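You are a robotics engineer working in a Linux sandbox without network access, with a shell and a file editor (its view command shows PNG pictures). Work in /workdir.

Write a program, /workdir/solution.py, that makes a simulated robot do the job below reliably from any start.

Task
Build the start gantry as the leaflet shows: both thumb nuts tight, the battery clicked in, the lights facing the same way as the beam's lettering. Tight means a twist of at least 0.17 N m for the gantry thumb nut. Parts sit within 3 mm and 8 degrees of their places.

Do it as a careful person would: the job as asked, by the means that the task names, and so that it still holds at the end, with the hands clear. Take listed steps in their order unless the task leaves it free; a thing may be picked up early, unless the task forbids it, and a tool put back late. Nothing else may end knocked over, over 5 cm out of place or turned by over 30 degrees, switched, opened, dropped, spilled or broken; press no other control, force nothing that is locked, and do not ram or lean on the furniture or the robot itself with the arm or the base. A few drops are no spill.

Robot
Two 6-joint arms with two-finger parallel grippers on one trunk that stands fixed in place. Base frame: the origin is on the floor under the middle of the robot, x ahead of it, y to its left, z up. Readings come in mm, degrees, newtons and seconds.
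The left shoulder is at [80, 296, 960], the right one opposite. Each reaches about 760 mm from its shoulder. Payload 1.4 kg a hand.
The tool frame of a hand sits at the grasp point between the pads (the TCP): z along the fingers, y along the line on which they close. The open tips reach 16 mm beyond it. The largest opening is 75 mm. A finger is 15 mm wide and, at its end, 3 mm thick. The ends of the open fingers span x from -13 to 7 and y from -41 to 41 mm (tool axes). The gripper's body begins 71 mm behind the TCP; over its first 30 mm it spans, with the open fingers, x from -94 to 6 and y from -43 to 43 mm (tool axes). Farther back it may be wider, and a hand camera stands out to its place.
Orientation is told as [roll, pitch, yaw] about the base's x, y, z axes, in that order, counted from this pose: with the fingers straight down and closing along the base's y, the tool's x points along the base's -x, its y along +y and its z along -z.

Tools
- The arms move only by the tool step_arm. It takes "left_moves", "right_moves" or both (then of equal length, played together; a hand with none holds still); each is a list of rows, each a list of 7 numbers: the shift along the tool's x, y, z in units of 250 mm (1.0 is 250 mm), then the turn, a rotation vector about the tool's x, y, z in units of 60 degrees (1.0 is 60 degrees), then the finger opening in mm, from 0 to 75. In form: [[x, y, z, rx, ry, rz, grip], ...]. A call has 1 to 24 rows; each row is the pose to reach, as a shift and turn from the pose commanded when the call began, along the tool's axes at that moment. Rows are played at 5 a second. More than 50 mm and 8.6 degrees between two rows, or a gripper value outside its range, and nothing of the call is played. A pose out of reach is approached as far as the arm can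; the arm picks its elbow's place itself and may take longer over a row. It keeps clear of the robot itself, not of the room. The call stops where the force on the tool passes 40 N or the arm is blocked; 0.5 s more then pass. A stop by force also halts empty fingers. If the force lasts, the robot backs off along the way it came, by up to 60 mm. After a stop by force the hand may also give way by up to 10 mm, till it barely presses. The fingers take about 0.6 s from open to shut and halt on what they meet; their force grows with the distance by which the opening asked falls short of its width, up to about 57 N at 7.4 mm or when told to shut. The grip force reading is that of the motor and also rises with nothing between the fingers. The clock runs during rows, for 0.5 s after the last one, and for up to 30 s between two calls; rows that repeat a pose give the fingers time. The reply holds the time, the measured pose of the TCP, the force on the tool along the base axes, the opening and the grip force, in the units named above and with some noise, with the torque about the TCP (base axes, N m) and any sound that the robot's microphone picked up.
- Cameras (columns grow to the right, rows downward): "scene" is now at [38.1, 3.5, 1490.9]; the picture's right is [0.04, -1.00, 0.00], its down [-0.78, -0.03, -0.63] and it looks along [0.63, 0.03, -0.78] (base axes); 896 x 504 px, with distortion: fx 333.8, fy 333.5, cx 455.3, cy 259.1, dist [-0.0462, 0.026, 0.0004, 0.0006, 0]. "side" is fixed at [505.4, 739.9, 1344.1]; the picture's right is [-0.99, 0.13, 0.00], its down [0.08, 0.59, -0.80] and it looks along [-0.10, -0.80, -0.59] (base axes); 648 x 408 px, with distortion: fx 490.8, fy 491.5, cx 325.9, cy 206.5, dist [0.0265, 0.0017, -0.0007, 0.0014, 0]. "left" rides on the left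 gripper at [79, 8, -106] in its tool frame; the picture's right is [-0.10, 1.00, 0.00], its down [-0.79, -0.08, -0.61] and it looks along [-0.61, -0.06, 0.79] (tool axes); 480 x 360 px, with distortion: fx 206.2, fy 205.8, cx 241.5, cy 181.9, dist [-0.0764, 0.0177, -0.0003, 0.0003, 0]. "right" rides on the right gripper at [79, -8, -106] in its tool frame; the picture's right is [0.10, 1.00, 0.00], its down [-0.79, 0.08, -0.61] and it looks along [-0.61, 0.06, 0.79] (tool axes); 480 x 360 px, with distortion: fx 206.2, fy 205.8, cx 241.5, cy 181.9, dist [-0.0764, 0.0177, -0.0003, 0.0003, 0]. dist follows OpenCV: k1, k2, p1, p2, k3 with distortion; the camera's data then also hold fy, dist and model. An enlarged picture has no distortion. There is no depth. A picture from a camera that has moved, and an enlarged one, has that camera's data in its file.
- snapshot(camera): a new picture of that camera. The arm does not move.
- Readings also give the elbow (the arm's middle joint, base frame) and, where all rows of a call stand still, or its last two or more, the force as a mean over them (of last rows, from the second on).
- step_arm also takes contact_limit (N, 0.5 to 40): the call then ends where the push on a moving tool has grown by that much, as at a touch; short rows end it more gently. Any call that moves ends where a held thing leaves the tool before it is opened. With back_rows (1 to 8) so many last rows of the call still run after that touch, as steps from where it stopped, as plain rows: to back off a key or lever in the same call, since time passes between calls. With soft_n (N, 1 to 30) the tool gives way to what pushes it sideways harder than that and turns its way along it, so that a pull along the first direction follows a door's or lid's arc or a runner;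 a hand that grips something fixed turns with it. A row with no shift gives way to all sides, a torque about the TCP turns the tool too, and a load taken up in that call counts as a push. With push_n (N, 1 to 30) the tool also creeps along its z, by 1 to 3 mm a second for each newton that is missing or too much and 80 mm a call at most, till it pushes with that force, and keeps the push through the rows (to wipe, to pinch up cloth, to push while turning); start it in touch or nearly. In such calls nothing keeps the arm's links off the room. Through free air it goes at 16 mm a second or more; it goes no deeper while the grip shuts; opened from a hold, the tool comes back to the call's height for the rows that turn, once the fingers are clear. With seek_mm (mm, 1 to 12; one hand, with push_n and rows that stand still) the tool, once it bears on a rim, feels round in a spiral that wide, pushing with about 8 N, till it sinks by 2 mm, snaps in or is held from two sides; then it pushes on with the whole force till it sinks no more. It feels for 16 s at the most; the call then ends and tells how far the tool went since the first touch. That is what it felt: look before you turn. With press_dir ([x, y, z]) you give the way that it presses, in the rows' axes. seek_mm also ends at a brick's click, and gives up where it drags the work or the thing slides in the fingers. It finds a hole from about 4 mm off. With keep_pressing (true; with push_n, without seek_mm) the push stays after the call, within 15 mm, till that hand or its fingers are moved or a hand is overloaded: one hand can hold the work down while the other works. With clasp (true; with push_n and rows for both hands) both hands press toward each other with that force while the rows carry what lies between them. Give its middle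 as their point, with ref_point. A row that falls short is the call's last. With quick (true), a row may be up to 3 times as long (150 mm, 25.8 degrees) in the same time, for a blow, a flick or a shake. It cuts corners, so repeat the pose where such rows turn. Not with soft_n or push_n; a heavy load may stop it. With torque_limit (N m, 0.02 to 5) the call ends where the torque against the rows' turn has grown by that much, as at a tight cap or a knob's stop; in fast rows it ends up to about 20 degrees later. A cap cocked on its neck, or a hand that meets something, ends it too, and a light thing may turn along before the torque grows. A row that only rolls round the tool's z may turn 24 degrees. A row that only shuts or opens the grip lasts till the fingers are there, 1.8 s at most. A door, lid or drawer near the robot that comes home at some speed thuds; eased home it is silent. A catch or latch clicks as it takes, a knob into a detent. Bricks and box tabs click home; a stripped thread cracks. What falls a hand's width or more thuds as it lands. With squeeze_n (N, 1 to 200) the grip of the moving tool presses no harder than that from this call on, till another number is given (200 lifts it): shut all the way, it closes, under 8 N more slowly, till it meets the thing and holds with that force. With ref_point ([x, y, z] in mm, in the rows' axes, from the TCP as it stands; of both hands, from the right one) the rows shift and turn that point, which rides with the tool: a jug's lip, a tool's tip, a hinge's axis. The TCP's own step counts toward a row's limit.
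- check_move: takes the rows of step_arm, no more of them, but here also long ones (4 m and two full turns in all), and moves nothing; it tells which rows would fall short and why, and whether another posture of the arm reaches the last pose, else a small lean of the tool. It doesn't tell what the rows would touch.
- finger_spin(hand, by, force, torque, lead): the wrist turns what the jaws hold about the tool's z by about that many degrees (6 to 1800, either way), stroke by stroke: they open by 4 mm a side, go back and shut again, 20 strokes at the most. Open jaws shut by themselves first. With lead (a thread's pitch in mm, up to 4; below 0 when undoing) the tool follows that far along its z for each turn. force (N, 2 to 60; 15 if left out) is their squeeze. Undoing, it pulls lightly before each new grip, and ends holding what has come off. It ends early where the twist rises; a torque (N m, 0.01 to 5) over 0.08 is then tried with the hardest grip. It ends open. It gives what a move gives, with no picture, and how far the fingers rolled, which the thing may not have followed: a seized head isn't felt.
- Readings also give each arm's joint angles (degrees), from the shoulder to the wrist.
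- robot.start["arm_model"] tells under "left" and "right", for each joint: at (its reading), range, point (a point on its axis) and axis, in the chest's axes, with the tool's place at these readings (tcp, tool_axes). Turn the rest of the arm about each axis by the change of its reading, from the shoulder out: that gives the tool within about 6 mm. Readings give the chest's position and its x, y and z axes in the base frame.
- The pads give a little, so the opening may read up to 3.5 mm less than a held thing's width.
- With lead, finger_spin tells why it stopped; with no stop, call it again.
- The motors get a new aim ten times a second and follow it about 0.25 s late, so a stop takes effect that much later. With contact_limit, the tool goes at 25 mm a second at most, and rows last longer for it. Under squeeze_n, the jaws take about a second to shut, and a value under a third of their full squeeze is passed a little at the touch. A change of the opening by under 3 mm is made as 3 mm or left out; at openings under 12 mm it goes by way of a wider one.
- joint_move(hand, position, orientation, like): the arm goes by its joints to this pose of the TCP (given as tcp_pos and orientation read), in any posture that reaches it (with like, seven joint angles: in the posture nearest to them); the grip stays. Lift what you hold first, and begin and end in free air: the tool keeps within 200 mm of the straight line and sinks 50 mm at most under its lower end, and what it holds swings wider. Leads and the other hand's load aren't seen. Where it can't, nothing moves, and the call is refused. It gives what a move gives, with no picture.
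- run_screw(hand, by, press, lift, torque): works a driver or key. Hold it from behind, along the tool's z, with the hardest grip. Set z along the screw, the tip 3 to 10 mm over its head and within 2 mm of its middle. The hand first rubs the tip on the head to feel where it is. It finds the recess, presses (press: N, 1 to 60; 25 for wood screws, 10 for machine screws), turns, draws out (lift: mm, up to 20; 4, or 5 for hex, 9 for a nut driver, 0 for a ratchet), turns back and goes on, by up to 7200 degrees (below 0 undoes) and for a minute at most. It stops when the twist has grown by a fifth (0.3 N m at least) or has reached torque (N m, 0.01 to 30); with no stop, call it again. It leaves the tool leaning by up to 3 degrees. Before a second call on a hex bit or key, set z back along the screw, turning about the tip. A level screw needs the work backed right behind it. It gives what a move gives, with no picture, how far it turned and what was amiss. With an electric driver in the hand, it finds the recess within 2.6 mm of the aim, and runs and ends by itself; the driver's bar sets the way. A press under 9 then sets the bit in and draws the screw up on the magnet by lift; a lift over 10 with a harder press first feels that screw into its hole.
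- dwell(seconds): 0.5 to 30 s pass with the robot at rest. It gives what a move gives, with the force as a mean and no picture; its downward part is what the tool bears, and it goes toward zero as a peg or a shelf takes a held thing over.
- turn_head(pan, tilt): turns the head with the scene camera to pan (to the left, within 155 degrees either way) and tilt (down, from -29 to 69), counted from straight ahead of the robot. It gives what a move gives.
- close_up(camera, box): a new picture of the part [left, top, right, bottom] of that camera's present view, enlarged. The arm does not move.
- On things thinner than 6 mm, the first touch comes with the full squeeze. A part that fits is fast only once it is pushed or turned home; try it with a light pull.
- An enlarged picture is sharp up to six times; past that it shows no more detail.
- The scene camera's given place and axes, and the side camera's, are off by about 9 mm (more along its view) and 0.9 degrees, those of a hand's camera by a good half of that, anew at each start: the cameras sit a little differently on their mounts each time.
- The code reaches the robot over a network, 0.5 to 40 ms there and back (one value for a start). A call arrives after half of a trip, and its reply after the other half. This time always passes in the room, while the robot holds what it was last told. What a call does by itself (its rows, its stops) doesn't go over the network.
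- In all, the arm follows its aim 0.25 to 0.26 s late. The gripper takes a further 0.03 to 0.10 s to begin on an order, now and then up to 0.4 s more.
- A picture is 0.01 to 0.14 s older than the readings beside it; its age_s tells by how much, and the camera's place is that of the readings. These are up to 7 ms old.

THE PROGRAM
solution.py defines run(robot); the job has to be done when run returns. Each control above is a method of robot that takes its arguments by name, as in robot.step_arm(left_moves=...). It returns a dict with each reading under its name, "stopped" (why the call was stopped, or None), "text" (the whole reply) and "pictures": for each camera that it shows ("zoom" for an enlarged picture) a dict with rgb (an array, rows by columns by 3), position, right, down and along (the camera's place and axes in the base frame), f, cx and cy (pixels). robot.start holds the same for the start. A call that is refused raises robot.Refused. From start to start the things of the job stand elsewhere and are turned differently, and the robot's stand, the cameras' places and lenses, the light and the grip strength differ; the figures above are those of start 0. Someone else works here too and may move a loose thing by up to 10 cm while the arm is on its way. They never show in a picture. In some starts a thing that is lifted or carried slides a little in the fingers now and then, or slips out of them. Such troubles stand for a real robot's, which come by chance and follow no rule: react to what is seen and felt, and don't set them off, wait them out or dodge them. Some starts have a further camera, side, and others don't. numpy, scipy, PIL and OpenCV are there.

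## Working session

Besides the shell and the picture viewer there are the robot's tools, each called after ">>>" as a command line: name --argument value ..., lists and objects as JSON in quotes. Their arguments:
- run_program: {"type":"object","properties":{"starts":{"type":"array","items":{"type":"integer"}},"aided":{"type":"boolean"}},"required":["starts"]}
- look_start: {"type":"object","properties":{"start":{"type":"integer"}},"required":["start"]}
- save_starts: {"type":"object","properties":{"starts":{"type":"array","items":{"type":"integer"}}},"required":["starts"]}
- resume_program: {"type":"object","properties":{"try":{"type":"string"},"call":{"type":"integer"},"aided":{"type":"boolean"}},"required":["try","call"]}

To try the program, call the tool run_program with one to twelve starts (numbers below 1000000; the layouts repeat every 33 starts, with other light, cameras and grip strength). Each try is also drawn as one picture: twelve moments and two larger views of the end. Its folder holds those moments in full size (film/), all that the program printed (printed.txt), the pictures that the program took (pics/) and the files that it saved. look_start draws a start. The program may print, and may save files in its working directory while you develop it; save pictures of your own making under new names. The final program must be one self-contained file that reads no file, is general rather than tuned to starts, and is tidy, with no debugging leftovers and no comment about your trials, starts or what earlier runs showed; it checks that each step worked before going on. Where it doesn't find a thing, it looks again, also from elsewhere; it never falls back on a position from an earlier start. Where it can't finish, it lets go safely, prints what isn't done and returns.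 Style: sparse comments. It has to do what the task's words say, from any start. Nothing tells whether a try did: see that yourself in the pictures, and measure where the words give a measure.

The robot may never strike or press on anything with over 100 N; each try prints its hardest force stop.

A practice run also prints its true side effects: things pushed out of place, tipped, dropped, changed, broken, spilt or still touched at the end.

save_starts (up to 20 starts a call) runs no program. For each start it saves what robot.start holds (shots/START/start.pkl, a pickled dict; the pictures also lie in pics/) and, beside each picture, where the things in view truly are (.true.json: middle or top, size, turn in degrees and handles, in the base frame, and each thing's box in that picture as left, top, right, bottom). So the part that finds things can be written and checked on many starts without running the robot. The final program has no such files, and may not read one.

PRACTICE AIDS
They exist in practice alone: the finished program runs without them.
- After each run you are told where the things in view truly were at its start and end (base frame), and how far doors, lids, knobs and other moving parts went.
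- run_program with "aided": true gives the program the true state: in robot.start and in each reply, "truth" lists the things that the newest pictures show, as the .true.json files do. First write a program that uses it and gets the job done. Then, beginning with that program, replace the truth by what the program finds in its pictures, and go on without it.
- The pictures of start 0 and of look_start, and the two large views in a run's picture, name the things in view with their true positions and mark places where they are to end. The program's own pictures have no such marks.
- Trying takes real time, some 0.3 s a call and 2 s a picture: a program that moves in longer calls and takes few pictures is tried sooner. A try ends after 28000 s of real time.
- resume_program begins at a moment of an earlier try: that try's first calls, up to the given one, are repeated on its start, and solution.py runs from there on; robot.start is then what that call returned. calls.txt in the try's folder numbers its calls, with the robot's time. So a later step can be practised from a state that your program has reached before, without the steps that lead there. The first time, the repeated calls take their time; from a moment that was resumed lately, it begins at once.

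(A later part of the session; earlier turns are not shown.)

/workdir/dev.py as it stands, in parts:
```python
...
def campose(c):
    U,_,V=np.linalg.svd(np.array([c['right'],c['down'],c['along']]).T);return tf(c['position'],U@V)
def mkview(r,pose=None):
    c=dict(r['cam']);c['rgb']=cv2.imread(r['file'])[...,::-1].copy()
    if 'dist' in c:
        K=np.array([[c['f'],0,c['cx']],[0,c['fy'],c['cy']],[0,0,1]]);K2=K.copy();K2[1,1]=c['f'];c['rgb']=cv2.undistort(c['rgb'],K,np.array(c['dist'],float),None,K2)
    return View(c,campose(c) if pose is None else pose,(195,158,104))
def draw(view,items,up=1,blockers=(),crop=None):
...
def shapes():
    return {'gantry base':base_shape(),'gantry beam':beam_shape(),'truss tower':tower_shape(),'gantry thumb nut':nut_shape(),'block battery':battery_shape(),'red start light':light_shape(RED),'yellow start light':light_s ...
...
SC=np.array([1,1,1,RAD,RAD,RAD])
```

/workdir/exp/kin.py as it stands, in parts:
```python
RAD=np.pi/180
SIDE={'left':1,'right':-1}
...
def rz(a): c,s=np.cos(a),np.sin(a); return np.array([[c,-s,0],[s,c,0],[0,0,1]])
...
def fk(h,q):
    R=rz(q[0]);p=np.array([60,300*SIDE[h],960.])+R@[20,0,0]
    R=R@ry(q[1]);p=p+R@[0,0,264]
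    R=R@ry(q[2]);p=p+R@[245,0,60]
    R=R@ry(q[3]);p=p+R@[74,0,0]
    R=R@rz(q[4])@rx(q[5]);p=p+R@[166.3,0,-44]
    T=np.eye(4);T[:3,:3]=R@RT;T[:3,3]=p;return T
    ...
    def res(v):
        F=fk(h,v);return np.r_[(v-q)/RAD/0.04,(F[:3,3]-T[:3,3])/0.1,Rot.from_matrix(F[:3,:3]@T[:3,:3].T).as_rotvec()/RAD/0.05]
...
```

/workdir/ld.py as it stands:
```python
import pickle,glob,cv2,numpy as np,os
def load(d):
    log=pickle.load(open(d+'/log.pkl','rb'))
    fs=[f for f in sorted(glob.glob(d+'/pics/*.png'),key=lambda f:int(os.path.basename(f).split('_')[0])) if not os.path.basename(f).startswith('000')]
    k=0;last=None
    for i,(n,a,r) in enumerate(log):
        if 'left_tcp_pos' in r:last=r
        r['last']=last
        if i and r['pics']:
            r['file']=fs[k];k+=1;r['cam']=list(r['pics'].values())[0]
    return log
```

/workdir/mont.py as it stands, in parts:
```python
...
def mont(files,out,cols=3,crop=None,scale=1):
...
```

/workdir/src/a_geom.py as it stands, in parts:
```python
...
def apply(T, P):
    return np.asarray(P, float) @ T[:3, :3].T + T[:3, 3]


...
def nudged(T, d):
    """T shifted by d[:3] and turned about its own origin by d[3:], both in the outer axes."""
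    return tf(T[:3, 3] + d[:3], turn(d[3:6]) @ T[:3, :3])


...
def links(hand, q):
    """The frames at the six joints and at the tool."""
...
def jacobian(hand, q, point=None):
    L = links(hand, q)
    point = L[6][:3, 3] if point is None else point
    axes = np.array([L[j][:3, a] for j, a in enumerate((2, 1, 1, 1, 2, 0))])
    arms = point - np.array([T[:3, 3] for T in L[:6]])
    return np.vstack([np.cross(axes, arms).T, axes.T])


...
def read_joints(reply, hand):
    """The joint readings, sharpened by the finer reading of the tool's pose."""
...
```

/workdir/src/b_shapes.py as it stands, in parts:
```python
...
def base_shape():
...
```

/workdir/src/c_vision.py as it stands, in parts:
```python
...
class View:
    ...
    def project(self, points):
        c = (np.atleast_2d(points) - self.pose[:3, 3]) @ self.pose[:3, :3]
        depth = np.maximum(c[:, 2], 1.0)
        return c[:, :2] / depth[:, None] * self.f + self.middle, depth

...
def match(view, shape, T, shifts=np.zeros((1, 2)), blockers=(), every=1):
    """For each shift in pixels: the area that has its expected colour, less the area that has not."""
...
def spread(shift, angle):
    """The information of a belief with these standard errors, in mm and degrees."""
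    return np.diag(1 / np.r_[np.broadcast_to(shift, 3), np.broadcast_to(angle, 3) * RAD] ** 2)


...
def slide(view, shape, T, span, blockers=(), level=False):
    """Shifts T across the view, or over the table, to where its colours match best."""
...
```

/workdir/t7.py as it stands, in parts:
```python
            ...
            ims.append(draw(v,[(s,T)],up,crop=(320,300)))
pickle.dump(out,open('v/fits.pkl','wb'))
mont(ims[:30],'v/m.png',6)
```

```bash
cd /workdir; cat exp/base.py exp/kin.py exp/e5.py t6.py; cat dump.py; ls runs; cat runs/008_start0/calls.txt | head -20
```

```text
import numpy as np, pickle, time, math
from scipy.spatial.transform import Rotation as Rot
R0=np.diag([-1.,1,-1])
def pose(p,rpy):
    T=np.eye(4);T[:3,:3]=Rot.from_euler('xyz',rpy,degrees=True).as_matrix()@R0;T[:3,3]=p;return T
def unpose(T):
    return T[:3,3].tolist(),Rot.from_matrix(T[:3,:3]@R0).as_euler('xyz',degrees=True).tolist()
class Log:
    def __init__(s,robot):
        s.r=robot;s.log=[];s.last=robot.start;s.add('start',{},robot.start)
    def add(s,n,k,r):
        d={a:b for a,b in r.items() if a!='pictures'}
        d['pics']={c:{a:b for a,b in p.items() if a!='rgb'} for c,p in r.get('pictures',{}).items()}
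        s.log.append((n,k,d))
        if 'left_tcp_pos' in r: s.last=r
    def save(s): pickle.dump(s.log,open('log.pkl','wb'))
    def __getattr__(s,n):
        def f(**k):
            t=time.time()
            r=getattr(s.r,n)(**k); r['wall']=time.time()-t; s.add(n,k,r); return r
        return f
    def T(s,h): return pose(s.last[h+'_tcp_pos'],s.last[h+'_orientation'])
def rows(A,B,g,step=40,ang=7):
    D=np.linalg.inv(A)@B;rv=Rot.from_matrix(D[:3,:3]).as_rotvec(degrees=True)
    n=max(1,math.ceil(max(np.linalg.norm(D[:3,3])/step,np.linalg.norm(rv)/ang)))
    return [[*(D[:3,3]*k/n/250),*(rv*k/n/60),g] for k in range(1,n+1)]
RAD=np.pi/180
SIDE={'left':1,'right':-1}
def rx(a): c,s=np.cos(a),np.sin(a); return np.array([[1,0,0],[0,c,-s],[0,s,c]])
def ry(a): c,s=np.cos(a),np.sin(a); return np.array([[c,0,s],[0,1,0],[-s,0,c]])
def rz(a): c,s=np.cos(a),np.sin(a); return np.array([[c,-s,0],[s,c,0],[0,0,1]])
RT=np.array([[0,0,1.],[0,1,0],[-1,0,0]])
def fk(h,q):
    R=rz(q[0]);p=np.array([60,300*SIDE[h],960.])+R@[20,0,0]
    R=R@ry(q[1]);p=p+R@[0,0,264]
    R=R@ry(q[2]);p=p+R@[245,0,60]
    R=R@ry(q[3]);p=p+R@[74,0,0]
    R=R@rz(q[4])@rx(q[5]);p=p+R@[166.3,0,-44]
    T=np.eye(4);T[:3,:3]=R@RT;T[:3,3]=p;return T
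def ik(h,T):
    R=T[:3,:3]@RT.T;w=T[:3,3]-R@[166.3,0,-44]-[60,300*SIDE[h],960.]
    q1=math.atan2(w[1],w[0]);M=rz(-q1)@R
    q5=math.asin(M[1,0]);ps=math.atan2(-M[2,0],M[0,0]);q6=math.atan2(-M[1,2],M[1,1])
    r=math.hypot(w[0],w[1])-20-74*math.cos(ps);z=w[2]+74*math.sin(ps)
    a,b=264,math.hypot(245,60);d=math.hypot(r,z)
    q2=math.atan2(r,z)-math.acos((a*a+d*d-b*b)/(2*a*d))
    q3=math.pi-math.acos((a*a+b*b-d*d)/(2*a*b))-math.atan2(245,60)
    return np.array([q1,q2,q3,ps-q2-q3,q5,q6])
def qread(h,x):
    j=x[h+'_joint angles'];s=SIDE[h]
    return np.array([-s*j[0],j[1],j[3]-90,j[4],s*(j[5]-90),-s*j[6]])*RAD
def qmeas(h,x):
    q=qread(h,x);T=pose(x[h+'_tcp_pos'],x[h+'_orientation'])
    def res(v):
        F=fk(h,v);return np.r_[(v-q)/RAD/0.04,(F[:3,3]-T[:3,3])/0.1,Rot.from_matrix(F[:3,:3]@T[:3,:3].T).as_rotvec()/RAD/0.05]
    r0=res(q);J=np.array([(res(q+1e-5*e)-r0)/1e-5 for e in np.eye(6)]).T
    return q-np.linalg.lstsq(J,r0,rcond=None)[0]
class Arm:
    def __init__(s,r,h):
        s.r=r;s.h=h;s.g=75;s.C=r.T(h)
    def play(s,qs,**k):
        for i in range(0,len(qs),24):
            Ci=np.linalg.inv(s.C);rw=[]
            for q in qs[i:i+24]:
                T=fk(s.h,q);D=Ci@T
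                rw.append([*(D[:3,3]/250),*(Rot.from_matrix(D[:3,:3]).as_rotvec(degrees=True)/60),s.g])
            x=s.r.step_arm(**{s.h+'_moves':rw},**k);s.C=T
        s.r.log[-1][2]['qc']=np.array(qs)
        return x
    def qc(s): return ik(s.h,s.C)
    def q(s): return qmeas(s.h,s.r.last)
    def goq(s,q,hold=1,step=4):
        q0=s.qc();n=max(1,int(np.ceil(np.abs(q-q0).max()/RAD/step)))
        while True:
            qs=[q0+(q-q0)*k/n for k in range(n+1)];Ts=[fk(s.h,v) for v in qs]
            if all(np.linalg.norm(a[:3,3]-b[:3,3])<45 and Rot.from_matrix(a[:3,:3].T@b[:3,:3]).magnitude()<8*RAD for a,b in zip(Ts,Ts[1:])):break
            n+=1
        return s.play(qs[1:]+[q]*hold)
    def go(s,p,rpy,**k): return s.goq(ik(s.h,pose(p,rpy)),**k)
def frame(p,z,y):
    z=np.array(z,float);z/=np.linalg.norm(z);y=np.array(y,float);y-=z*(y@z);y/=np.linalg.norm(y)
    T=np.eye(4);T[:3,:3]=np.array([np.cross(y,z),y,z]).T;T[:3,3]=p;return T
def proj(c,P):
    d=np.atleast_2d(P)-c['position'];x=d@c['right']/(d@c['along']);y=d@c['down']/(d@c['along'])
    if 'dist' in c:
        r2=x*x+y*y;k=1+c['dist'][0]*r2+c['dist'][1]*r2*r2;x=x*k;y=y*k
    return np.c_[c['cx']+c['f']*x,c['cy']+c['f']*y]
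def zoom(r,cam,c,p,z):
    H,W=c['rgb'].shape[:2];u,v=proj(c,p)[0];w,h=W/z/2,H/z/2
    u=np.clip(u,w,W-w);v=np.clip(v,h,H-h)
    return r.close_up(camera=cam,box=[int(u-w),int(v-h),int(u+w),int(v+h)])
def ffgo(a,q):
    D=np.array([.35,1.15,.95,.8,.7,.6])*RAD
    a.goq(q+np.sign(q-a.q())*D)
LO=np.array([-100,-80,-84,-85,-85,-115])*RAD;HI=np.array([100,110,78,85,85,115])*RAD
def run(robot):
    np.set_printoptions(precision=2,suppress=True,linewidth=200)
    r=Log(robot);A={'left':Arm(r,'left'),'right':Arm(r,'right')}
    def park(h):
        q=A[h].q();T=fk(h,q);A[h].go([min(T[0,3],330),T[1,3],1000],[0,-15,0]);A[h].goq(np.array([22*SIDE[h],-25,30,70,0,0])*RAD)
    park('left');park('right')
    r.turn_head(pan=0,tilt=55)
    x=r.snapshot(camera='scene');c=x['pictures']['scene'];th=x['truth']
    def tag(n): r.log[-1][2]['tag']=n
    for t in th:
        if 'leaf' in t['name']: continue
        zoom(r,'scene',c,t['centre'],4 if 'base' in t['name'] or 'beam' in t['name'] else 6);tag(t['name'])
    base=[t for t in th if 'base' in t['name']][0]
    rng=np.random.default_rng(1)
    def sample(h,p,dmax,zmin):
        for k in range(20000):
            T=pose([rng.uniform(250,base['centre'][0]-60),rng.uniform(-150,400)*SIDE[h],rng.uniform(zmin,1000)],[rng.uniform(-35,35),rng.uniform(-55,20),rng.uniform(-110,110)])
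            try:q=ik(h,T)
            except ValueError: continue
            if (q<LO).any() or (q>HI).any(): continue
            cam=T[:3,:3]@[79,0,-106]+T[:3,3];d=T[:3,:3].T@(p-cam);dist=np.linalg.norm(d);d/=dist
            al=np.array([-.61,0,.79]);dn=np.array([-.79,0,-.61])
            if cam[2]<955 or cam[0]<200 or cam[1]<-450 or d@al<.85 or d@dn/(d@al)>-.22 or d@dn/(d@al)<-.55 or dist>dmax+k/60: continue
            return q
    for h in A:
        a=A[h]
        for k in range(24):
            p=np.array(base['centre'])+[-60,0,-60]
            q=sample(h,p,420,945)
            for sg in ([1] if k%6 else [1,-1,np.array([1,-1,1,-1,1,-1]),-np.array([1,-1,1,-1,1,-1])]):
                if k%6==0: a.goq(q-sg*np.array([3,2.5,2.5,3,3,3])*RAD,hold=0)
                ffgo(a,q)
                cc=r.snapshot(camera=h)['pictures'][h];tag('wide')
                zoom(r,h,cc,p+[40,0,0],1.8);tag('kin')
        for t in th:
            p=np.array(t['centre'])
            if 'leaf' in t['name'] or 'base' in t['name'] or (p[1]>0)!=(h=='left'): continue
            for k in range(2):
                q=sample(h,p,240,935)
                if q is None: continue
                ffgo(a,q);cc=r.snapshot(camera=h)['pictures'][h];tag('wide')
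                zoom(r,h,cc,p,1.8 if 'beam' in t['name'] else 3.2);tag(t['name'])
        park(h)
    r.save()
from dev import *
from scipy.optimize import least_squares
data=pickle.load(open('v/basefits.pkl','rb'))
S=[1,1,1,RAD,RAD,RAD]
def grav(h,q):
    L=links(h,q);m=[(L[1],(0,0,132),1.4),(L[2],(125,0,50),1.0),(L[3],(60,0,40),.5),(L[4],(30,0,0),.4),(L[5],(75,0,-8),.75)]
    tau=np.zeros(6)
    for i,(T,c,w) in enumerate(m):
        J=jacobian(h,q,apply(T,c));tau[:i+2]+=-J[2,:i+2]*w*9.81e-3
    return tau
for d,(x,y,yaw) in [('runs/007_start31',(461,50,-76)),('runs/007_start12',(492,30,-85))]:
    log=load(d);T0=tf((x,y,740),rz(yaw*RAD))
    for h in SIDE:
        obs=[]
        for dd,i,T,b in data:
            if dd==d and log[i][1]['camera']==h and b>.75:
                r=log[i][2];C=campose(r['cam']);q=read_joints(r['last'],h);M=inv(fk(h,q))@C
                qc=[l[2]['qc'][-1] for l in log[:i] if 'qc' in l[2]][-1]
                obs.append((q,M,T0@inv(T)@C,grav(h,q),qc-q))
        M=obs[0][1]
        print(d,h,len(obs),'mount scatter',np.std([gap(o[1],M)/S for o in obs],0),M[:3,3])
        for name,sc in [('off',0),('off+comp',1)]:
            def res(p,raw=False):
                out=[]
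                for q,M,C,tau,lag in obs:
                    P=fk(h,q+p[:6]*RAD+sc*p[12:18]*tau*RAD)@nudged(M,p[6:12]*S)
                    out.append(gap(C,P)/S)
                if raw: return np.array(out)
                return np.r_[(np.array(out)/[1,1,1,.2,.2,.2]).ravel(),p[:6]/3,p[6:9]/4,p[9:12]/.6,p[12:18]/[1,.3,.3,1,1,1]]
            s=least_squares(res,np.zeros(18),loss='soft_l1');print('  ',name,s.x,'rms',np.sqrt((res(s.x,True)**2).mean(0)))
        print(np.c_[res(s.x,True),[o[0]/RAD for o in obs],[o[3] for o in obs]]) if h=='left' else 0
import json,glob,pickle,sys
import numpy as np
for s in list(range(36))+[66,67]:
    try: st=pickle.load(open(f'shots/{s}/start.pkl','rb'))
    except Exception as e: print(s,e); continue
    th={}
    for f in glob.glob(f'shots/{s}/pics/*.true.json'):
        for t in json.load(open(f))['things']:
            th[(t['name'],tuple(t['centre']))]=t
    print('==',s,list(st['pictures']),st['head pan, tilt'],st['left_tcp_pos'],st['right_tcp_pos'], st['chest position'])
    print('   ','; '.join(f"{t['name'].replace('gantry ','').replace(' start light','').replace('truss ','').replace('chequered ','').replace('block ','').replace('thumb ','')} {[int(v) for v in t['centre']]} y{t['yaw']:.0f}"+(f" t{t['tilt']}" if t['tilt'] else '') for k,t in sorted(th.items())))
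001_start0
004_start0
005_start0
006_start0
007_start12
007_start31
008_start0
008_start21
1 1.6 s step_arm
2 4.0 s step_arm
3 5.6 s step_arm
4 7.7 s step_arm
5 8.7 s turn_head
6 8.7 s snapshot
7 8.7 s close_up
8 8.8 s close_up
9 8.8 s close_up
10 8.8 s close_up
11 8.8 s close_up
12 8.8 s close_up
13 8.9 s close_up
14 8.9 s close_up
15 8.9 s close_up
16 8.9 s close_up
17 8.9 s close_up
18 13.9 s step_arm
19 15.0 s step_arm
20 15.0 s snapshot
```

View /workdir/start0/pics/000_scene.png

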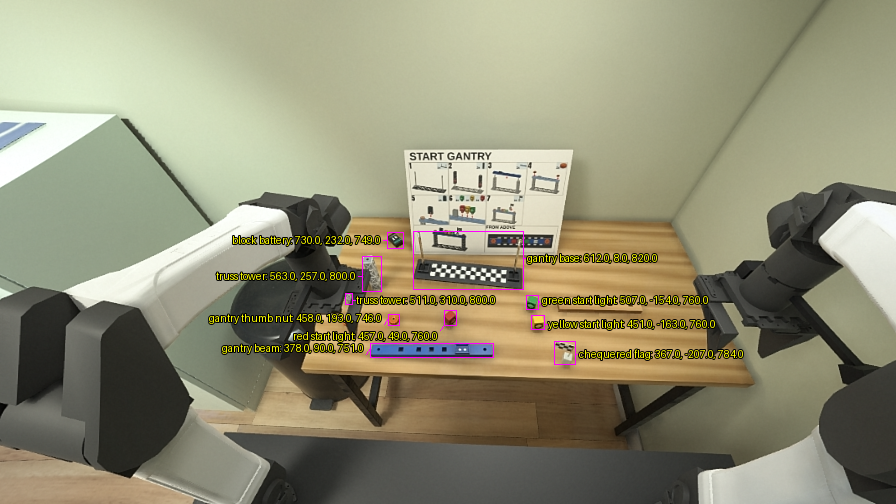

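```bash
cd /workdir; cat t5.py; cat mont.py; ls runs/001_start0/pics | head -30; python3 - <<'E'
from dev import *
for d in ['runs/008_start0','runs/008_start21']:
    log=load(d);th=[r for n,k,r in log if r.get('truth')and n=='snapshot'][0]['truth']
    print([t for t in th if 'base' in t['name']])
    print(len(log),[ (i,k['camera']) for i,(n,k,r) in enumerate(log) if r.get('tag')=='kin'][:5])
E
```

```text
from dev import *
B=base_shape();print(len(B.edges),len(B.skin))
ims=[];data=[]
for d,ids,(x,y,yaw) in [('runs/007_start31',[8,23,27,31,35,39,43,47,51,110,114,118,122,126,130,134,138],(461,50,-76)),('runs/007_start12',[7,22,26,30,34,38,42,47,51,101,105,109,114,118,122,126,130],(492,30,-85))]:
    log=load(d);T0=tf((x,y,740),rz(yaw*RAD))
    for i in ids:
        t=time.time();vs=[mkview(log[i][2])]
        if i>10: vs.append(mkview(log[i-1][2]))
        best=None
        for a in range(-8,9,2):
            T=slide(vs[-1],B,nudged(T0,np.r_[0,0,0,0,0,a*RAD]),40,level=True);s,n=match(vs[-1],B,T)
            if best is None or s[0]>best[0]: best=(s[0],T,n)
        T,H,b=fit(vs,B,best[1],spread(30,5),widths=(4,3,2,1.6,.8,.4,.2))
        print(i,log[i][1]['camera'],round(best[0]/best[2],2),round(b,2),gap(T,T0)/[1,1,1,RAD,RAD,RAD],np.sqrt(np.diag(np.linalg.inv(H+1e-9*np.eye(6))))/[1,1,1,RAD,RAD,RAD],round(time.time()-t,2))
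        if i>10: ims.append(draw(vs[0],[(B,T)]))
        data.append((d,i,T,b))
pickle.dump(data,open('v/basefits.pkl','wb'))
mont(ims[:12],'v/m.png',4)
import cv2,sys,numpy as np
def mont(files,out,cols=3,crop=None,scale=1):
    ims=[]
    for f in files:
        im=cv2.imread(f) if isinstance(f,str) else f
        if crop: im=im[crop[1]:crop[3],crop[0]:crop[2]]
        if scale!=1: im=cv2.resize(im,None,fx=scale,fy=scale,interpolation=cv2.INTER_AREA if scale<1 else cv2.INTER_CUBIC)
        im=im.copy()
        if isinstance(f,str): cv2.putText(im,f[-40:],(2,12),0,0.4,(0,0,255),1)
        ims.append(im)
    h=max(i.shape[0] for i in ims);w=max(i.shape[1] for i in ims)
    rows=(len(ims)+cols-1)//cols
    M=np.zeros((rows*h,cols*w,3),np.uint8)
    for k,i in enumerate(ims): M[k//cols*h:k//cols*h+i.shape[0],k%cols*w:k%cols*w+i.shape[1]]=i
    cv2.imwrite(out,M)
if __name__=='__main__':
    cols=int(sys.argv[1]); scale=float(sys.argv[2])
    mont(sys.argv[3:],'v/m.png',cols,None,scale)
000_left.json
000_left.png
000_right.json
000_right.png
000_scene.json
000_scene.png
000_side.json
000_side.png
001_zoom.json
001_zoom.png
002_zoom.json
002_zoom.png
003_zoom.json
003_zoom.png
004_zoom.json
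004_zoom.png
005_zoom.json
005_zoom.png
006_zoom.json
006_zoom.png
007_zoom.json
007_zoom.png
008_zoom.json
008_zoom.png
009_zoom.json
009_zoom.png
[{'name': 'gantry base', 'centre': [612.0, 8.0, 820.0], 'size': [300.0, 70.0, 159.0], 'yaw': 85.0, 'tilt': 0, 'foot_top_z': [740.0, 899.0]}]
352 [(21, 'left'), (25, 'left'), (29, 'left'), (33, 'left'), (36, 'left')]
[{'name': 'gantry base', 'centre': [612.0, -7.0, 820.0], 'size': [300.0, 70.0, 159.0], 'yaw': -81.0, 'tilt': 0, 'foot_top_z': [740.0, 899.0]}]
346 [(21, 'left'), (25, 'left'), (29, 'left'), (33, 'left'), (36, 'left')]
```

```bash
cd /workdir; cat > t8.py <<'E'
from dev import *
B=base_shape()
ims=[];data=[]
for d,(x,y,yaw) in [('runs/008_start0',(612,8,85)),('runs/008_start21',(612,-7,-81))]:
    log=load(d);T0=tf((x,y,740),rz(yaw*RAD))
    for i,(n,k,r) in enumerate(log):
        if r.get('tag')!='kin': continue
        t=time.time();vs=[mkview(log[i][2]),mkview(log[i-1][2])]
        c=[]
        for a in range(-9,10,3):
            T=slide(vs[-1],B,nudged(T0,np.r_[0,0,0,0,0,a*RAD]),50,level=True);s,n=match(vs[-1],B,T)
            c.append((s[0],T,n))
        c.sort(key=lambda x:-x[0]);res=[]
        for s,T,n in c[:2]:
          for sh in (-28,0,28):
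            T2,H,b=fit(vs,B,T@tf((sh,0,0)),spread(30,5),widths=(4,3,2,1.6,.8,.4,.2));res.append((b,T2,H))
            
        b,T,H=max(res,key=lambda x:x[0])
        print(i,k['camera'],round(b,2),gap(T,T0)/SC,np.sqrt(np.diag(np.linalg.inv(H+1e-9*np.eye(6))))/SC,round(time.time()-t,2))
        ims.append(draw(vs[0],[(B,T)]))
        data.append((d,i,T,b,H))
pickle.dump(data,open('v/basefits8.pkl','wb'))
mont(ims[:12],'v/m.png',4)
E
timeout 570 python3 t8.py > v/t8.txt; awk 'NR%4==0' v/t8.txt
```

```text
33 left 0.69 [  5.84 -13.47   1.12  -0.63  -0.22   0.97] [0.24 0.13 0.35 0.14 0.15 0.09] 0.64
46 left 0.78 [  4.56 -13.05  -1.14  -0.91  -0.55   0.69] [0.29 0.21 0.4  0.1  0.15 0.08] 0.63
61 left 0.82 [  7.03 -13.31   4.48  -1.5   -0.73   1.13] [0.27 0.11 0.25 0.07 0.14 0.09] 0.67
75 left 0.81 [14.02 -5.59  3.16 -1.41 -1.51  0.92] [0.34 0.09 0.26 0.07 0.16 0.12] 0.68
91 left 0.77 [ 12.17 -13.12   5.28  -2.02  -1.34   0.93] [0.36 0.09 0.27 0.09 0.17 0.14] 0.68
106 left 0.8 [-0.8  -5.02 -3.56 -1.5  -0.6   0.68] [0.22 0.1  0.3  0.11 0.13 0.09] 0.67
120 left 0.8 [  0.12 -10.44  -1.52  -0.82   0.06   0.81] [0.14 0.21 0.31 0.05 0.07 0.05] 0.86
135 left 0.79 [ 11.27 -10.16   0.29  -1.11  -0.86   1.2 ] [0.22 0.16 0.27 0.07 0.11 0.07] 0.9
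147 left 0.81 [-3.55 -7.33 -2.47 -0.86  0.11  0.92] [0.26 0.34 0.44 0.12 0.12 0.06] 0.84
210 right 0.81 [10.9   3.99  4.56  1.37 -0.64 -0.16] [0.36 0.1  0.27 0.1  0.16 0.15] 0.86
223 right 0.81 [ 6.44  1.78  3.31  1.02 -0.38 -0.01] [0.55 0.21 0.29 0.1  0.16 0.19] 0.92
239 right 0.8 [ 6.04 11.47  2.99  1.92 -0.25  0.29] [0.3  0.09 0.29 0.09 0.16 0.11] 0.87
253 right 0.78 [ 6.85 -2.6  -1.1   0.86 -0.29 -0.5 ] [0.2  0.09 0.25 0.08 0.1  0.09] 0.87
269 right 0.81 [10.74  1.24  4.76  1.27 -0.66 -0.25] [0.22 0.08 0.25 0.09 0.13 0.09] 0.87
283 right 0.8 [ 3.57 15.92  6.91  2.2  -0.05  0.44] [0.32 0.23 0.3  0.06 0.12 0.07] 0.89
298 right 0.76 [-7.04 15.06 -0.98  1.57  1.88  0.11] [0.37 0.27 0.41 0.08 0.15 0.07] 0.91
313 right 0.83 [ 6.09 11.39  0.6   1.69 -0.27  0.09] [0.31 0.09 0.22 0.09 0.16 0.14] 0.85
325 right 0.82 [ 3.31 16.4   2.75  1.86 -0.25  0.81] [0.44 0.19 0.33 0.08 0.16 0.11] 0.93
33 left 0.73 [-2.38 -4.01 -9.43  0.7   3.27 -1.17] [0.26 0.15 0.42 0.12 0.16 0.07] 0.9
45 left 0.81 [ -1.86   2.39 -18.43   1.11   2.73  -0.88] [0.29 0.12 0.31 0.06 0.13 0.07] 0.83
60 left 0.81 [  6.92  24.96 -16.9    2.56   2.01  -0.65] [0.32 0.09 0.26 0.09 0.17 0.14] 0.85
76 left 0.77 [ -2.07  10.3  -19.08   1.93   2.76  -0.9 ] [0.2  0.13 0.32 0.06 0.11 0.06] 0.92
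90 left 0.79 [ -1.96  -4.57 -19.89   0.9    2.7   -1.16] [0.37 0.21 0.31 0.07 0.13 0.08] 0.9
104 left 0.77 [ -2.27   3.43 -14.96   1.14   3.5   -0.55] [0.21 0.16 0.3  0.07 0.11 0.06] 0.91
117 left 0.62 [  5.18  12.66 -19.48  -0.95   0.58  -3.84] [0.3  0.1  0.35 0.09 0.17 0.09] 0.91
132 left 0.8 [  6.03  16.63 -19.17   2.23   2.22  -0.38] [0.32 0.09 0.27 0.1  0.15 0.13] 0.87
144 left 0.77 [-14.39  -4.08 -13.09   0.54   3.24  -0.75] [0.14 0.28 0.29 0.06 0.06 0.03] 0.85
201 right 0.81 [ 3.28 -0.44  2.92  1.05 -1.17 -1.87] [0.24 0.12 0.25 0.06 0.13 0.08] 0.94
214 right 0.79 [ 4.07  0.34  4.61  1.45 -1.   -1.31] [0.57 0.4  0.43 0.1  0.15 0.14] 0.76
230 right 0.77 [ 4.85  3.43  2.65  0.67 -1.   -1.  ] [0.16 0.34 0.27 0.07 0.08 0.05] 0.87
245 right 0.8 [-0.01  0.05  2.29  0.46 -0.93 -1.49] [0.2  0.09 0.19 0.04 0.11 0.07] 0.87
259 right 0.78 [ 6.37 -0.75  1.26  0.46 -0.85 -1.42] [0.19 0.32 0.26 0.07 0.09 0.06] 0.89
274 right 0.8 [-2.27  3.66  1.82  0.31 -0.82 -1.02] [0.2  0.1  0.23 0.05 0.12 0.07] 0.93
289 right 0.8 [ 3.4  10.17  4.77  0.76 -0.43 -1.46] [0.18 0.06 0.22 0.08 0.12 0.08] 0.86
304 right 0.78 [ 1.07  9.17  2.76  0.44 -0.6  -1.12] [0.19 0.08 0.26 0.08 0.11 0.09] 0.97
317 right 0.8 [ 1.3   3.16  3.05  0.23 -0.69 -1.45] [0.25 0.21 0.3  0.08 0.12 0.07] 0.94
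```

```bash
cd /workdir; cat > t9.py <<'E'
from dev import *
from scipy.optimize import least_squares
data=pickle.load(open('v/basefits8.pkl','rb'))
def grav(h,q):
    L=links(h,q);m=[(L[1],(0,0,132),1.4),(L[2],(125,0,50),1.0),(L[3],(60,0,40),.5),(L[4],(30,0,0),.4),(L[5],(75,0,-8),.75)]
    tau=np.zeros(6)
    for i,(T,c,w) in enumerate(m):
        J=jacobian(h,q,apply(T,c));tau[:i+2]+=-J[2,:i+2]*w*9.81e-3
    return tau
for d,(x,y,yaw) in [('runs/008_start0',(612,8,85)),('runs/008_start21',(612,-7,-81))]:
    log=load(d);T0=tf((x,y,740),rz(yaw*RAD))
    for h in SIDE:
        obs=[]
        for dd,i,T,b,H in data:
            if dd==d and log[i][1]['camera']==h and b>.67:
                r=log[i][2];C=campose(r['cam']);q=read_joints(r['last'],h);M=inv(fk(h,q))@C
                qc=[l[2]['qc'][-1] for l in log[:i] if 'qc' in l[2]][-1]
                obs.append((q,M,inv(C)@T,grav(h,q),qc-q,np.linalg.cholesky(H).T,i))
        M=obs[0][1]
        print(d,h,len(obs),'mount scatter',np.std([gap(o[1],M)/SC for o in obs],0),M[:3,3])
        for name,sc,sb,ss in [('off',0,0,0),('off+comp',1,0,0),('off+back',0,1,0),('comp+back',1,1,0),('+scale',1,1,1)]:
            def res(p,raw=False):
                out=[];o2=[]
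                Tb=nudged(T0,np.r_[p[24:26],0,0,0,p[26]*RAD])
                for q,M,CT,tau,lag,Lh,i in obs:
                    P=fk(h,q+p[:6]*RAD+sc*p[12:18]*tau*RAD+sb*p[18:24]*np.sign(lag)*RAD+ss*p[27:33]*q*.01)@nudged(M,p[6:12]*SC)@CT
                    g=gap(P,Tb);out.append(g/SC);o2.append(Lh@g)
                if raw: return np.array(out)
                return np.r_[(np.array(out)/[.5,.5,.5,.15,.2,.15]).ravel(),p[:6]/3,p[6:9]/4,p[9:12]/.6,p[12:18]/[1,.3,.3,1,1,1],p[18:24]/.5,p[24:27]/[.3,.3,.3],p[27:33]]
            s=least_squares(res,np.zeros(33),loss='soft_l1');print('  ',name,'rms',np.sqrt((res(s.x,True)**2).mean(0)))
            if name in('comp+back','+scale'): print('      off',s.x[:6],'mount',s.x[6:12],'comp',s.x[12:18],'back',s.x[18:24],'sc',s.x[27:33])
        if h=='right' and '21' in d: print(np.c_[[o[6] for o in obs],res(s.x,True),[o[0]/RAD for o in obs],[o[4]/RAD for o in obs]])
E
python3 t9.py
```

```text
runs/008_start0 left 34 mount scatter [0.5  0.54 0.27 0.04 0.06 0.04] [  79.91    6.81 -106.99]
   off rms [0.94 1.48 1.25 0.22 0.24 0.2 ]
   off+comp rms [0.99 1.5  1.23 0.2  0.19 0.19]
   off+back rms [0.64 0.72 0.78 0.17 0.2  0.14]
   comp+back rms [0.5  0.81 0.71 0.16 0.16 0.11]
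      off [ 0.28  0.19 -1.71  0.64  0.03  1.39] mount [ 1.06  2.93 -9.33 -0.3   0.43 -0.07] comp [0.   0.03 0.26 0.12 0.47 0.55] back [-0.14 -0.1  -0.01 -0.02 -0.07 -0.14] sc [0. 0. 0. 0. 0. 0.]
   +scale rms [0.43 0.77 0.72 0.15 0.14 0.11]
      off [ 0.22  0.5  -2.07  1.63  0.03  1.41] mount [ 1.22  3.05 -9.   -0.27  0.36 -0.08] comp [-0.    0.01  0.28 -0.2  -0.28 -0.22] back [-0.13 -0.1  -0.02 -0.02 -0.07 -0.1 ] sc [-0.2   0.03 -0.4  -1.04 -0.94 -0.16]
runs/008_start0 right 35 mount scatter [0.3  0.21 0.14 0.04 0.04 0.03] [  79.31   -7.94 -105.99]
   off rms [1.38 1.9  1.08 0.18 0.51 0.21]
   off+comp rms [1.4  1.92 0.98 0.18 0.51 0.21]
   off+back rms [0.6  0.71 0.79 0.15 0.47 0.14]
   comp+back rms [0.61 0.73 0.7  0.16 0.47 0.13]
      off [ 0.24 -0.1  -0.04 -0.07 -0.99 -0.32] mount [ 4.1   0.45 -5.11  0.52  0.69 -0.03] comp [0.   0.03 0.01 0.27 0.41 0.59] back [-0.16 -0.06 -0.02 -0.05 -0.1  -0.09] sc [0. 0. 0. 0. 0. 0.]
   +scale rms [0.58 0.67 0.71 0.15 0.47 0.12]
      off [ 0.32 -0.61  0.23  0.2  -1.01 -0.31] mount [ 4.27  0.07 -4.74  0.48  0.66 -0.02] comp [ 0.    0.12 -0.09  0.28  0.37  0.35] back [-0.16 -0.07 -0.03 -0.03 -0.11 -0.09] sc [-0.2  -0.58  0.54  0.05 -0.16 -0.02]
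runs/008_start21 left 32 mount scatter [0.26 0.5  0.2  0.03 0.05 0.03] [  79.36    6.92 -107.25]
   off rms [4.1  3.75 5.02 0.68 0.69 0.31]
   off+comp rms [3.87 3.7  4.87 0.68 0.72 0.32]
   off+back rms [3.96 3.86 5.05 0.67 0.69 0.25]
   comp+back rms [3.79 3.79 4.96 0.67 0.71 0.25]
      off [ 0.   -0.68 -1.43 -3.02  0.16 -0.32] mount [ 4.89  2.3  -8.43  0.15  0.01 -0.11] comp [ 0.    0.06  0.24 -0.07  0.64  0.32] back [-0.15 -0.02  0.   -0.05 -0.1  -0.08] sc [0. 0. 0. 0. 0. 0.]
   +scale rms [3.67 3.69 5.03 0.66 0.69 0.25]
      off [-0.03 -0.15 -1.85 -2.    0.16 -0.27] mount [ 4.89  2.58 -8.09  0.18 -0.03 -0.12] comp [-0.    0.    0.29 -0.44  0.14  0.29] back [-0.14 -0.03  0.   -0.04 -0.11 -0.07] sc [-0.11  0.17 -0.7  -1.21 -0.62 -0.04]
runs/008_start21 right 36 mount scatter [0.17 0.15 0.11 0.03 0.04 0.03] [  79.62   -7.73 -106.08]
   off rms [1.24 2.04 1.1  0.2  0.26 0.21]
   off+comp rms [1.19 2.12 1.09 0.19 0.24 0.21]
   off+back rms [0.68 1.1  0.65 0.18 0.25 0.15]
   comp+back rms [0.66 1.11 0.62 0.18 0.25 0.15]
      off [-0.34  0.33 -1.14  0.76  0.39 -1.26] mount [-4.24 -2.84 -2.56 -0.25  0.15  0.09] comp [-0.    0.01  0.17 -0.    0.11  0.12] back [-0.16 -0.09 -0.02 -0.04 -0.11 -0.14] sc [0. 0. 0. 0. 0. 0.]
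   +scale rms [0.76 1.1  0.55 0.18 0.23 0.15]
      off [-0.3   0.3  -1.    0.7   0.42 -1.33] mount [-4.2  -3.   -3.25 -0.26  0.22  0.09] comp [ 0.    0.05  0.12 -0.03  1.56 -0.88] back [-0.17 -0.09 -0.02 -0.04 -0.1  -0.12] sc [-0.29 -0.71  0.05  0.04  1.41 -0.13]
[[189.     0.06   0.58   0.76   0.12  -0.14  -0.15  37.1   15.92   6.92  34.9   -2.79 -32.63   0.09   1.54   0.04   0.99   0.93   0.92]
 [193.     0.27  -0.13   0.06   0.11  -0.05  -0.26  36.85  16.18   6.29  35.28  -2.52 -31.93  -0.36  -1.02  -1.22  -0.99  -0.75  -0.98]
 [197.     0.47   0.41   0.74   0.2   -0.16  -0.22  37.02  16.86   6.28  35.11  -2.8  -32.01   0.17  -1.69   0.68  -0.81   0.94  -0.9 ]
 [201.     0.59   0.15   0.29   0.14  -0.19  -0.11  36.72  16.     6.85  34.53  -2.42 -32.58  -0.23   1.46  -1.79   1.37  -0.84   0.87]
 [204.    -0.03   0.02   0.76   0.11   0.04  -0.07  49.83  38.68 -36.71  73.8  -29.27 -13.71   0.36   1.62  -1.36   1.19  -1.37   1.23]
 [207.     0.74  -3.21   0.34  -0.03   0.06  -0.34  20.49  21.4   -1.2   46.48  12.19   8.58   0.04  -1.57   0.8   -0.95   1.03   1.05]
 [210.    -0.56   0.16  -0.68   0.11   0.27   0.21  34.42  -2.39  29.    39.79  -9.2   96.41   0.46  -1.5    1.24  -1.14  -0.79   1.07]
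 [214.    -0.16   1.16  -0.28   0.36  -0.11   0.08  34.1  -16.23  43.37  24.2    8.62 -50.1   -0.16  -1.03   0.93  -0.89   0.71  -1.07]
 [218.     0.03  -0.35   1.57  -0.12   0.61  -0.14  30.02  42.98 -46.3   79.9    1.52 -68.41  -0.54   1.55  -1.47   0.84  -0.62  -0.85]
 [222.     0.11   0.32  -1.27   0.16  -0.08   0.14   6.98  20.25   7.23  24.52  24.78 -69.22   0.25   1.15   1.04   0.69   1.19   1.02]
 [226.     1.16  -3.69  -0.09  -0.01   0.11  -0.33   6.27  20.47   7.33  24.92  25.69 -69.02   0.26  -1.37  -0.96  -1.31  -1.11  -0.38]
 [230.     0.38   0.09  -0.47   0.1   -0.05   0.06   7.11  20.46   8.15  24.28  24.78 -68.7    0.12  -1.36   0.12  -0.67   1.2   -0.7 ]
 [234.    -0.55   0.26  -0.96   0.11   0.04   0.15   6.62  19.65   7.48  24.79  25.59 -69.29  -0.09   1.75  -1.11   0.42  -1.01   1.09]
 [238.    -3.53  -2.52  -0.09  -0.41   0.53   0.09  -2.03  55.02 -50.29  83.71  36.2   27.1   -0.53   2.71  -3.39   1.98   1.09   0.96]
 [241.     0.34   0.75  -0.03   0.12   0.09  -0.04  35.16  10.97  16.19  38.4   -0.2   94.71   0.55  -1.33   0.61  -0.91  -1.01   1.02]
 [245.     0.44   0.41   0.35   0.21  -0.22   0.02  26.05  22.76  -5.71  54.5   22.93 -18.2   -0.56   1.24  -1.29   0.97   1.05  -1.09]
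 [248.    -0.08  -0.27   0.1    0.18  -0.31   0.24  18.5   50.03 -57.88  78.3   11.1  -13.38  -0.42   1.36  -0.82   0.98  -0.67   0.8 ]
 [251.    -1.13  -2.08   0.2   -0.31   0.41  -0.22  14.07  17.92  -1.11  45.19  13.38 -27.51  -0.47  -1.57   0.61  -0.97   1.02  -0.79]
 [255.    -0.67  -1.25  -0.14  -0.3    0.31  -0.12   5.93  17.39  10.2   26.99  29.23 -62.     0.32   0.88   1.28   0.33   1.02   0.96]
 [259.     0.05   0.49  -0.97   0.15   0.08   0.12   5.83  16.53  11.58  26.27  29.62 -61.4   -0.28  -0.55  -2.    -0.55  -0.77  -0.85]
 [263.    -0.5   -0.81  -0.4   -0.14   0.25  -0.1    5.96  17.9    9.9   27.1   28.98 -61.3    0.29  -1.92   1.58  -1.38   1.27  -0.95]
 [267.    -0.42  -0.02  -0.32  -0.06   0.1    0.11   5.56  17.55  10.42  26.59  29.96 -62.31  -0.01   0.73  -0.84   0.73  -1.11   1.26]
 [271.    -0.93   0.12   0.08   0.08   0.33   0.14  18.41  20.75  -4.79  43.6   14.51  49.59   0.48   1.38  -1.33   0.94  -0.74   1.12]
 [274.     0.09   0.79   0.12   0.19  -0.18   0.13  23.77  26.98 -20.58  68.22  27.39 -16.31   0.49   1.46  -1.58   1.13   1.05  -0.95]
 [277.    -0.09  -0.01  -0.03   0.2   -0.26   0.12  16.73   0.02  28.49  30.69  36.1  -11.6   -0.4   -1.49   0.86  -1.1    1.03   1.02]
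 [280.     0.2    0.4    0.65  -0.01   0.09  -0.26  43.61  10.85   8.34  43.89 -10.41  67.29   0.31   0.99  -1.21   1.03  -0.92   1.18]
 [284.     0.32   0.21  -0.57   0.17  -0.16  -0.02  28.46  26.85 -17.8   62.42  -1.01 -48.3   -0.52   1.32  -1.08   0.85   0.76  -0.91]
 [289.    -0.01  -0.2    0.1    0.07   0.13   0.01  27.87  24.97  -5.25  37.88  -4.64  81.67   0.01   1.5    0.04   1.16   0.98   0.83]
 [293.     0.05  -1.     0.14   0.01   0.25  -0.1   27.71  25.23  -5.8   38.28  -4.61  82.3   -0.53  -1.07  -1.31  -0.84  -0.44  -1.  ]
 [297.     0.15  -0.43   0.35   0.08   0.16  -0.09  27.7   25.87  -5.73  38.48  -4.5   82.12   0.18  -1.7    0.52  -1.04   0.84  -0.82]
 [301.     0.15  -0.9   -0.11  -0.01   0.16  -0.01  27.47  24.71  -5.19  37.89  -4.23  81.77  -0.29   1.76  -1.92   1.15  -0.83   0.73]
 [304.    -0.53   0.7   -0.35   0.25  -0.06   0.12  29.38  33.91 -27.81  65.89   5.38  78.63   0.5    1.47  -1.11   1.06   0.85  -0.7 ]
 [307.     0.25  -0.05   0.15   0.07   0.21   0.    35.6   22.28  -4.28  50.41 -12.71 102.29   0.51  -1.33   0.46  -0.72  -1.08   1.15]
 [311.    -0.05  -0.19  -0.66   0.2   -0.26   0.16  21.01  33.16 -32.4   77.82  20.21 -26.59  -0.64   1.28  -0.86   0.69   1.19  -1.26]
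 [314.    -0.37   0.28  -0.5    0.3    0.02   0.08  10.47  45.79 -42.61  81.81  30.89 -88.53  -0.49   1.1   -0.45   0.54   1.24  -0.97]
 [317.    -0.84   0.06   0.27  -0.02   0.16   0.05  14.31  18.73  -7.19  50.29  23.92 -22.14   0.5   -1.61   0.86  -0.96  -0.82   1.27]]
```

```bash
cd /workdir; python3 - <<'E'
from mont import mont
mont([f'shots/{s}/pics/000_scene.png' for s in (1,2,3,6,10,12,20,24,27,29,30,32)],'v/m.png',3,(170,110,810,420),1)
E
ls shots/1/pics
```

```text
000_left.json
000_left.png
000_left.true.json
000_right.json
000_right.png
000_right.true.json
000_scene.json
000_scene.png
000_scene.true.json
000_side.json
000_side.png
000_side.true.json
```

View /workdir/v/m.png

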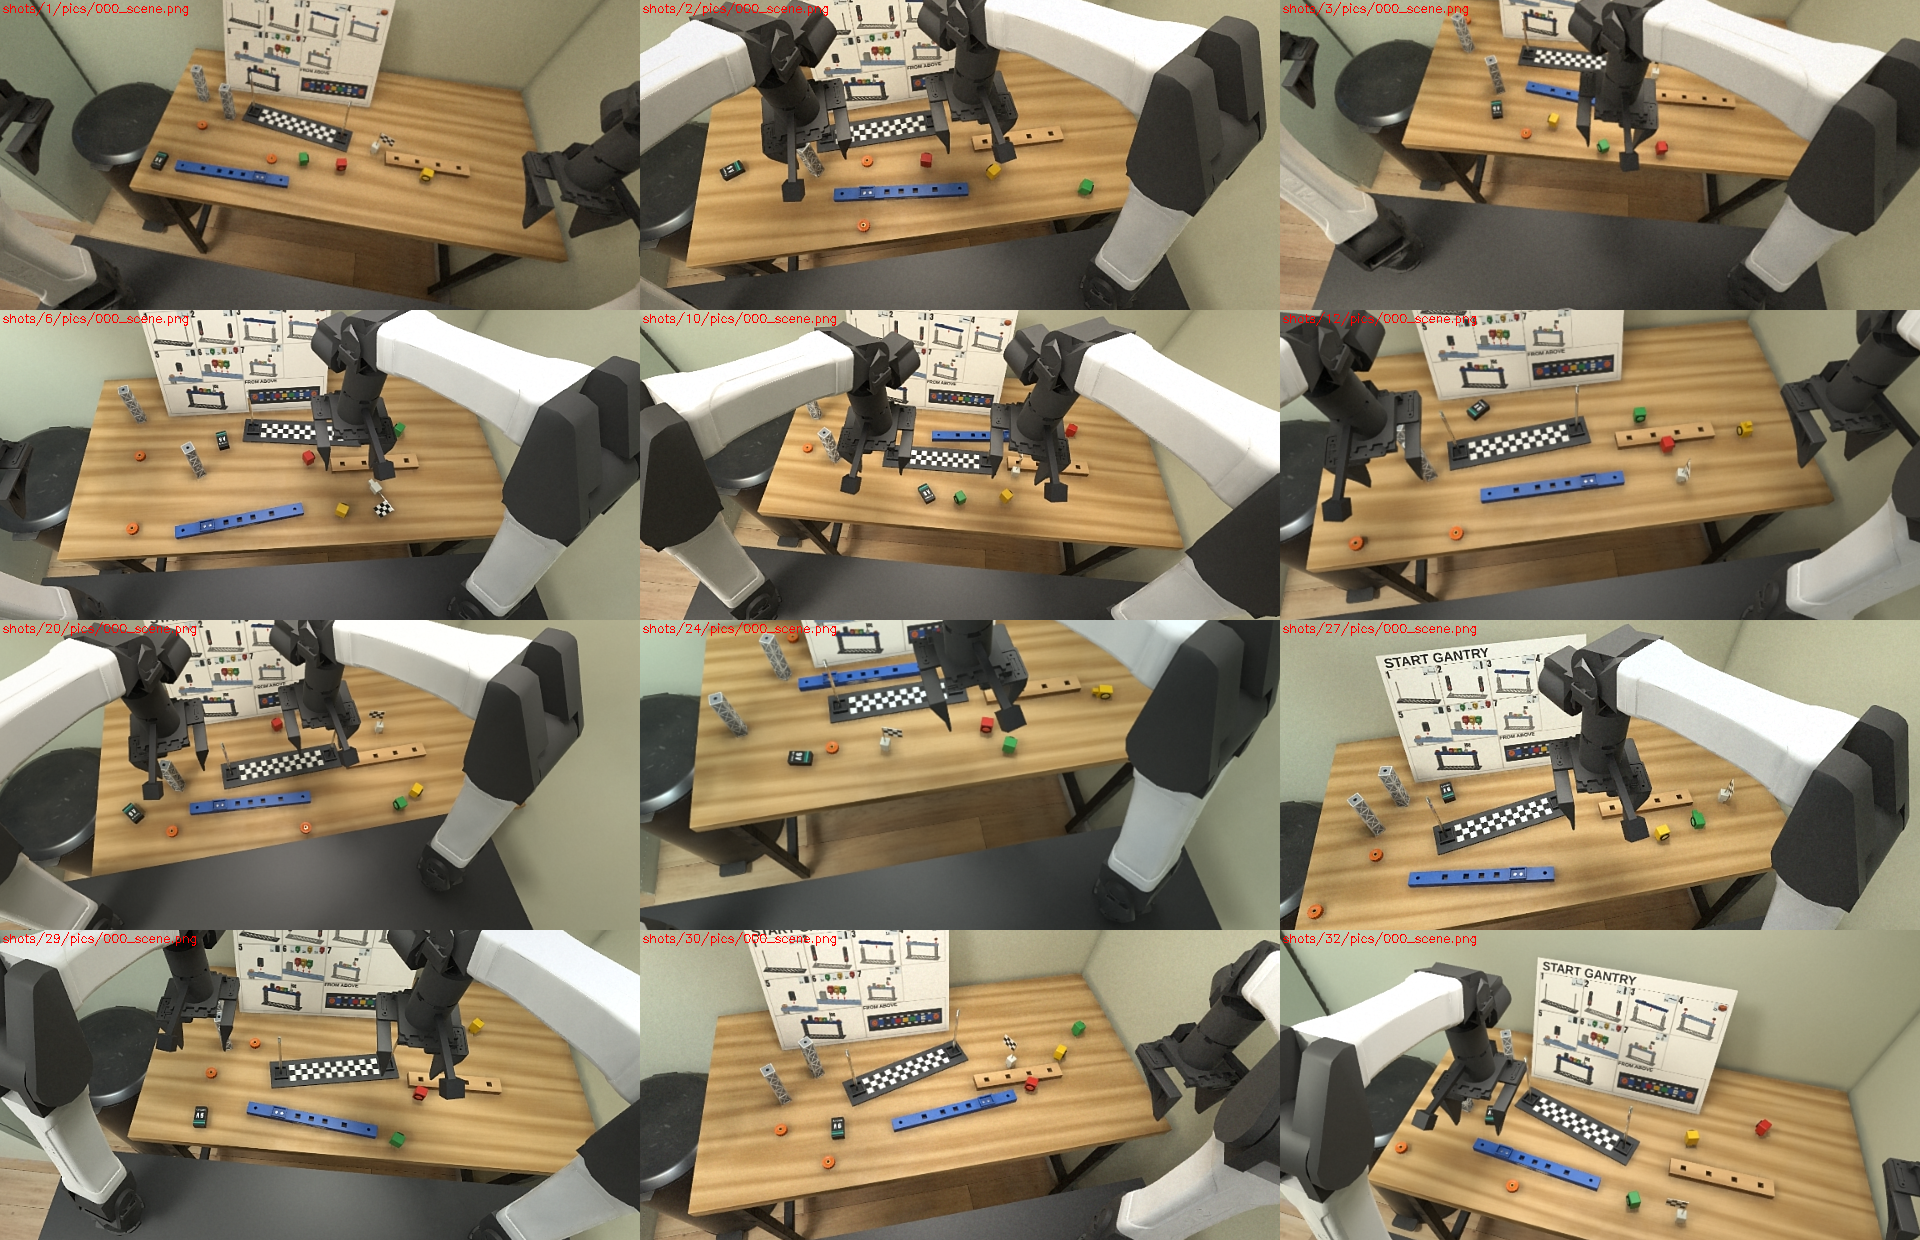

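```bash
cd /workdir; python3 - <<'E'
from dev import *
S=shapes();fits=pickle.load(open('v/fits.pkl','rb'));logs={}
ims=[]
for d,i,name,T,b,m in fits:
    log=logs.setdefault(d,None) or load(d);logs[d]=log
    n,k,r=log[i]
    if k['camera']=='scene' or 'beam' in name: continue
    v=mkview(r);uv,dep=v.project(apply(T,S[name].centre));uv=uv[0];sc=v.f/dep[0]
    R=S[name].reach*sc*1.05
    im=cv2.imread(r['file']);M=np.array([[160/R,0,160-uv[0]*160/R],[0,160/R,160-uv[1]*160/R]])
    im=cv2.warpAffine(im,M,(320,320),flags=cv2.INTER_CUBIC);cv2.putText(im,f'{d[-2:]} {i} {dep[0]:.0f}',(2,12),0,.4,(255,0,0));ims.append(im)
print(len(ims));mont(ims[:36],'v/m.png',6)
E
ls runs/00[456]*/pics | grep -c png
```

```text
36
25
```

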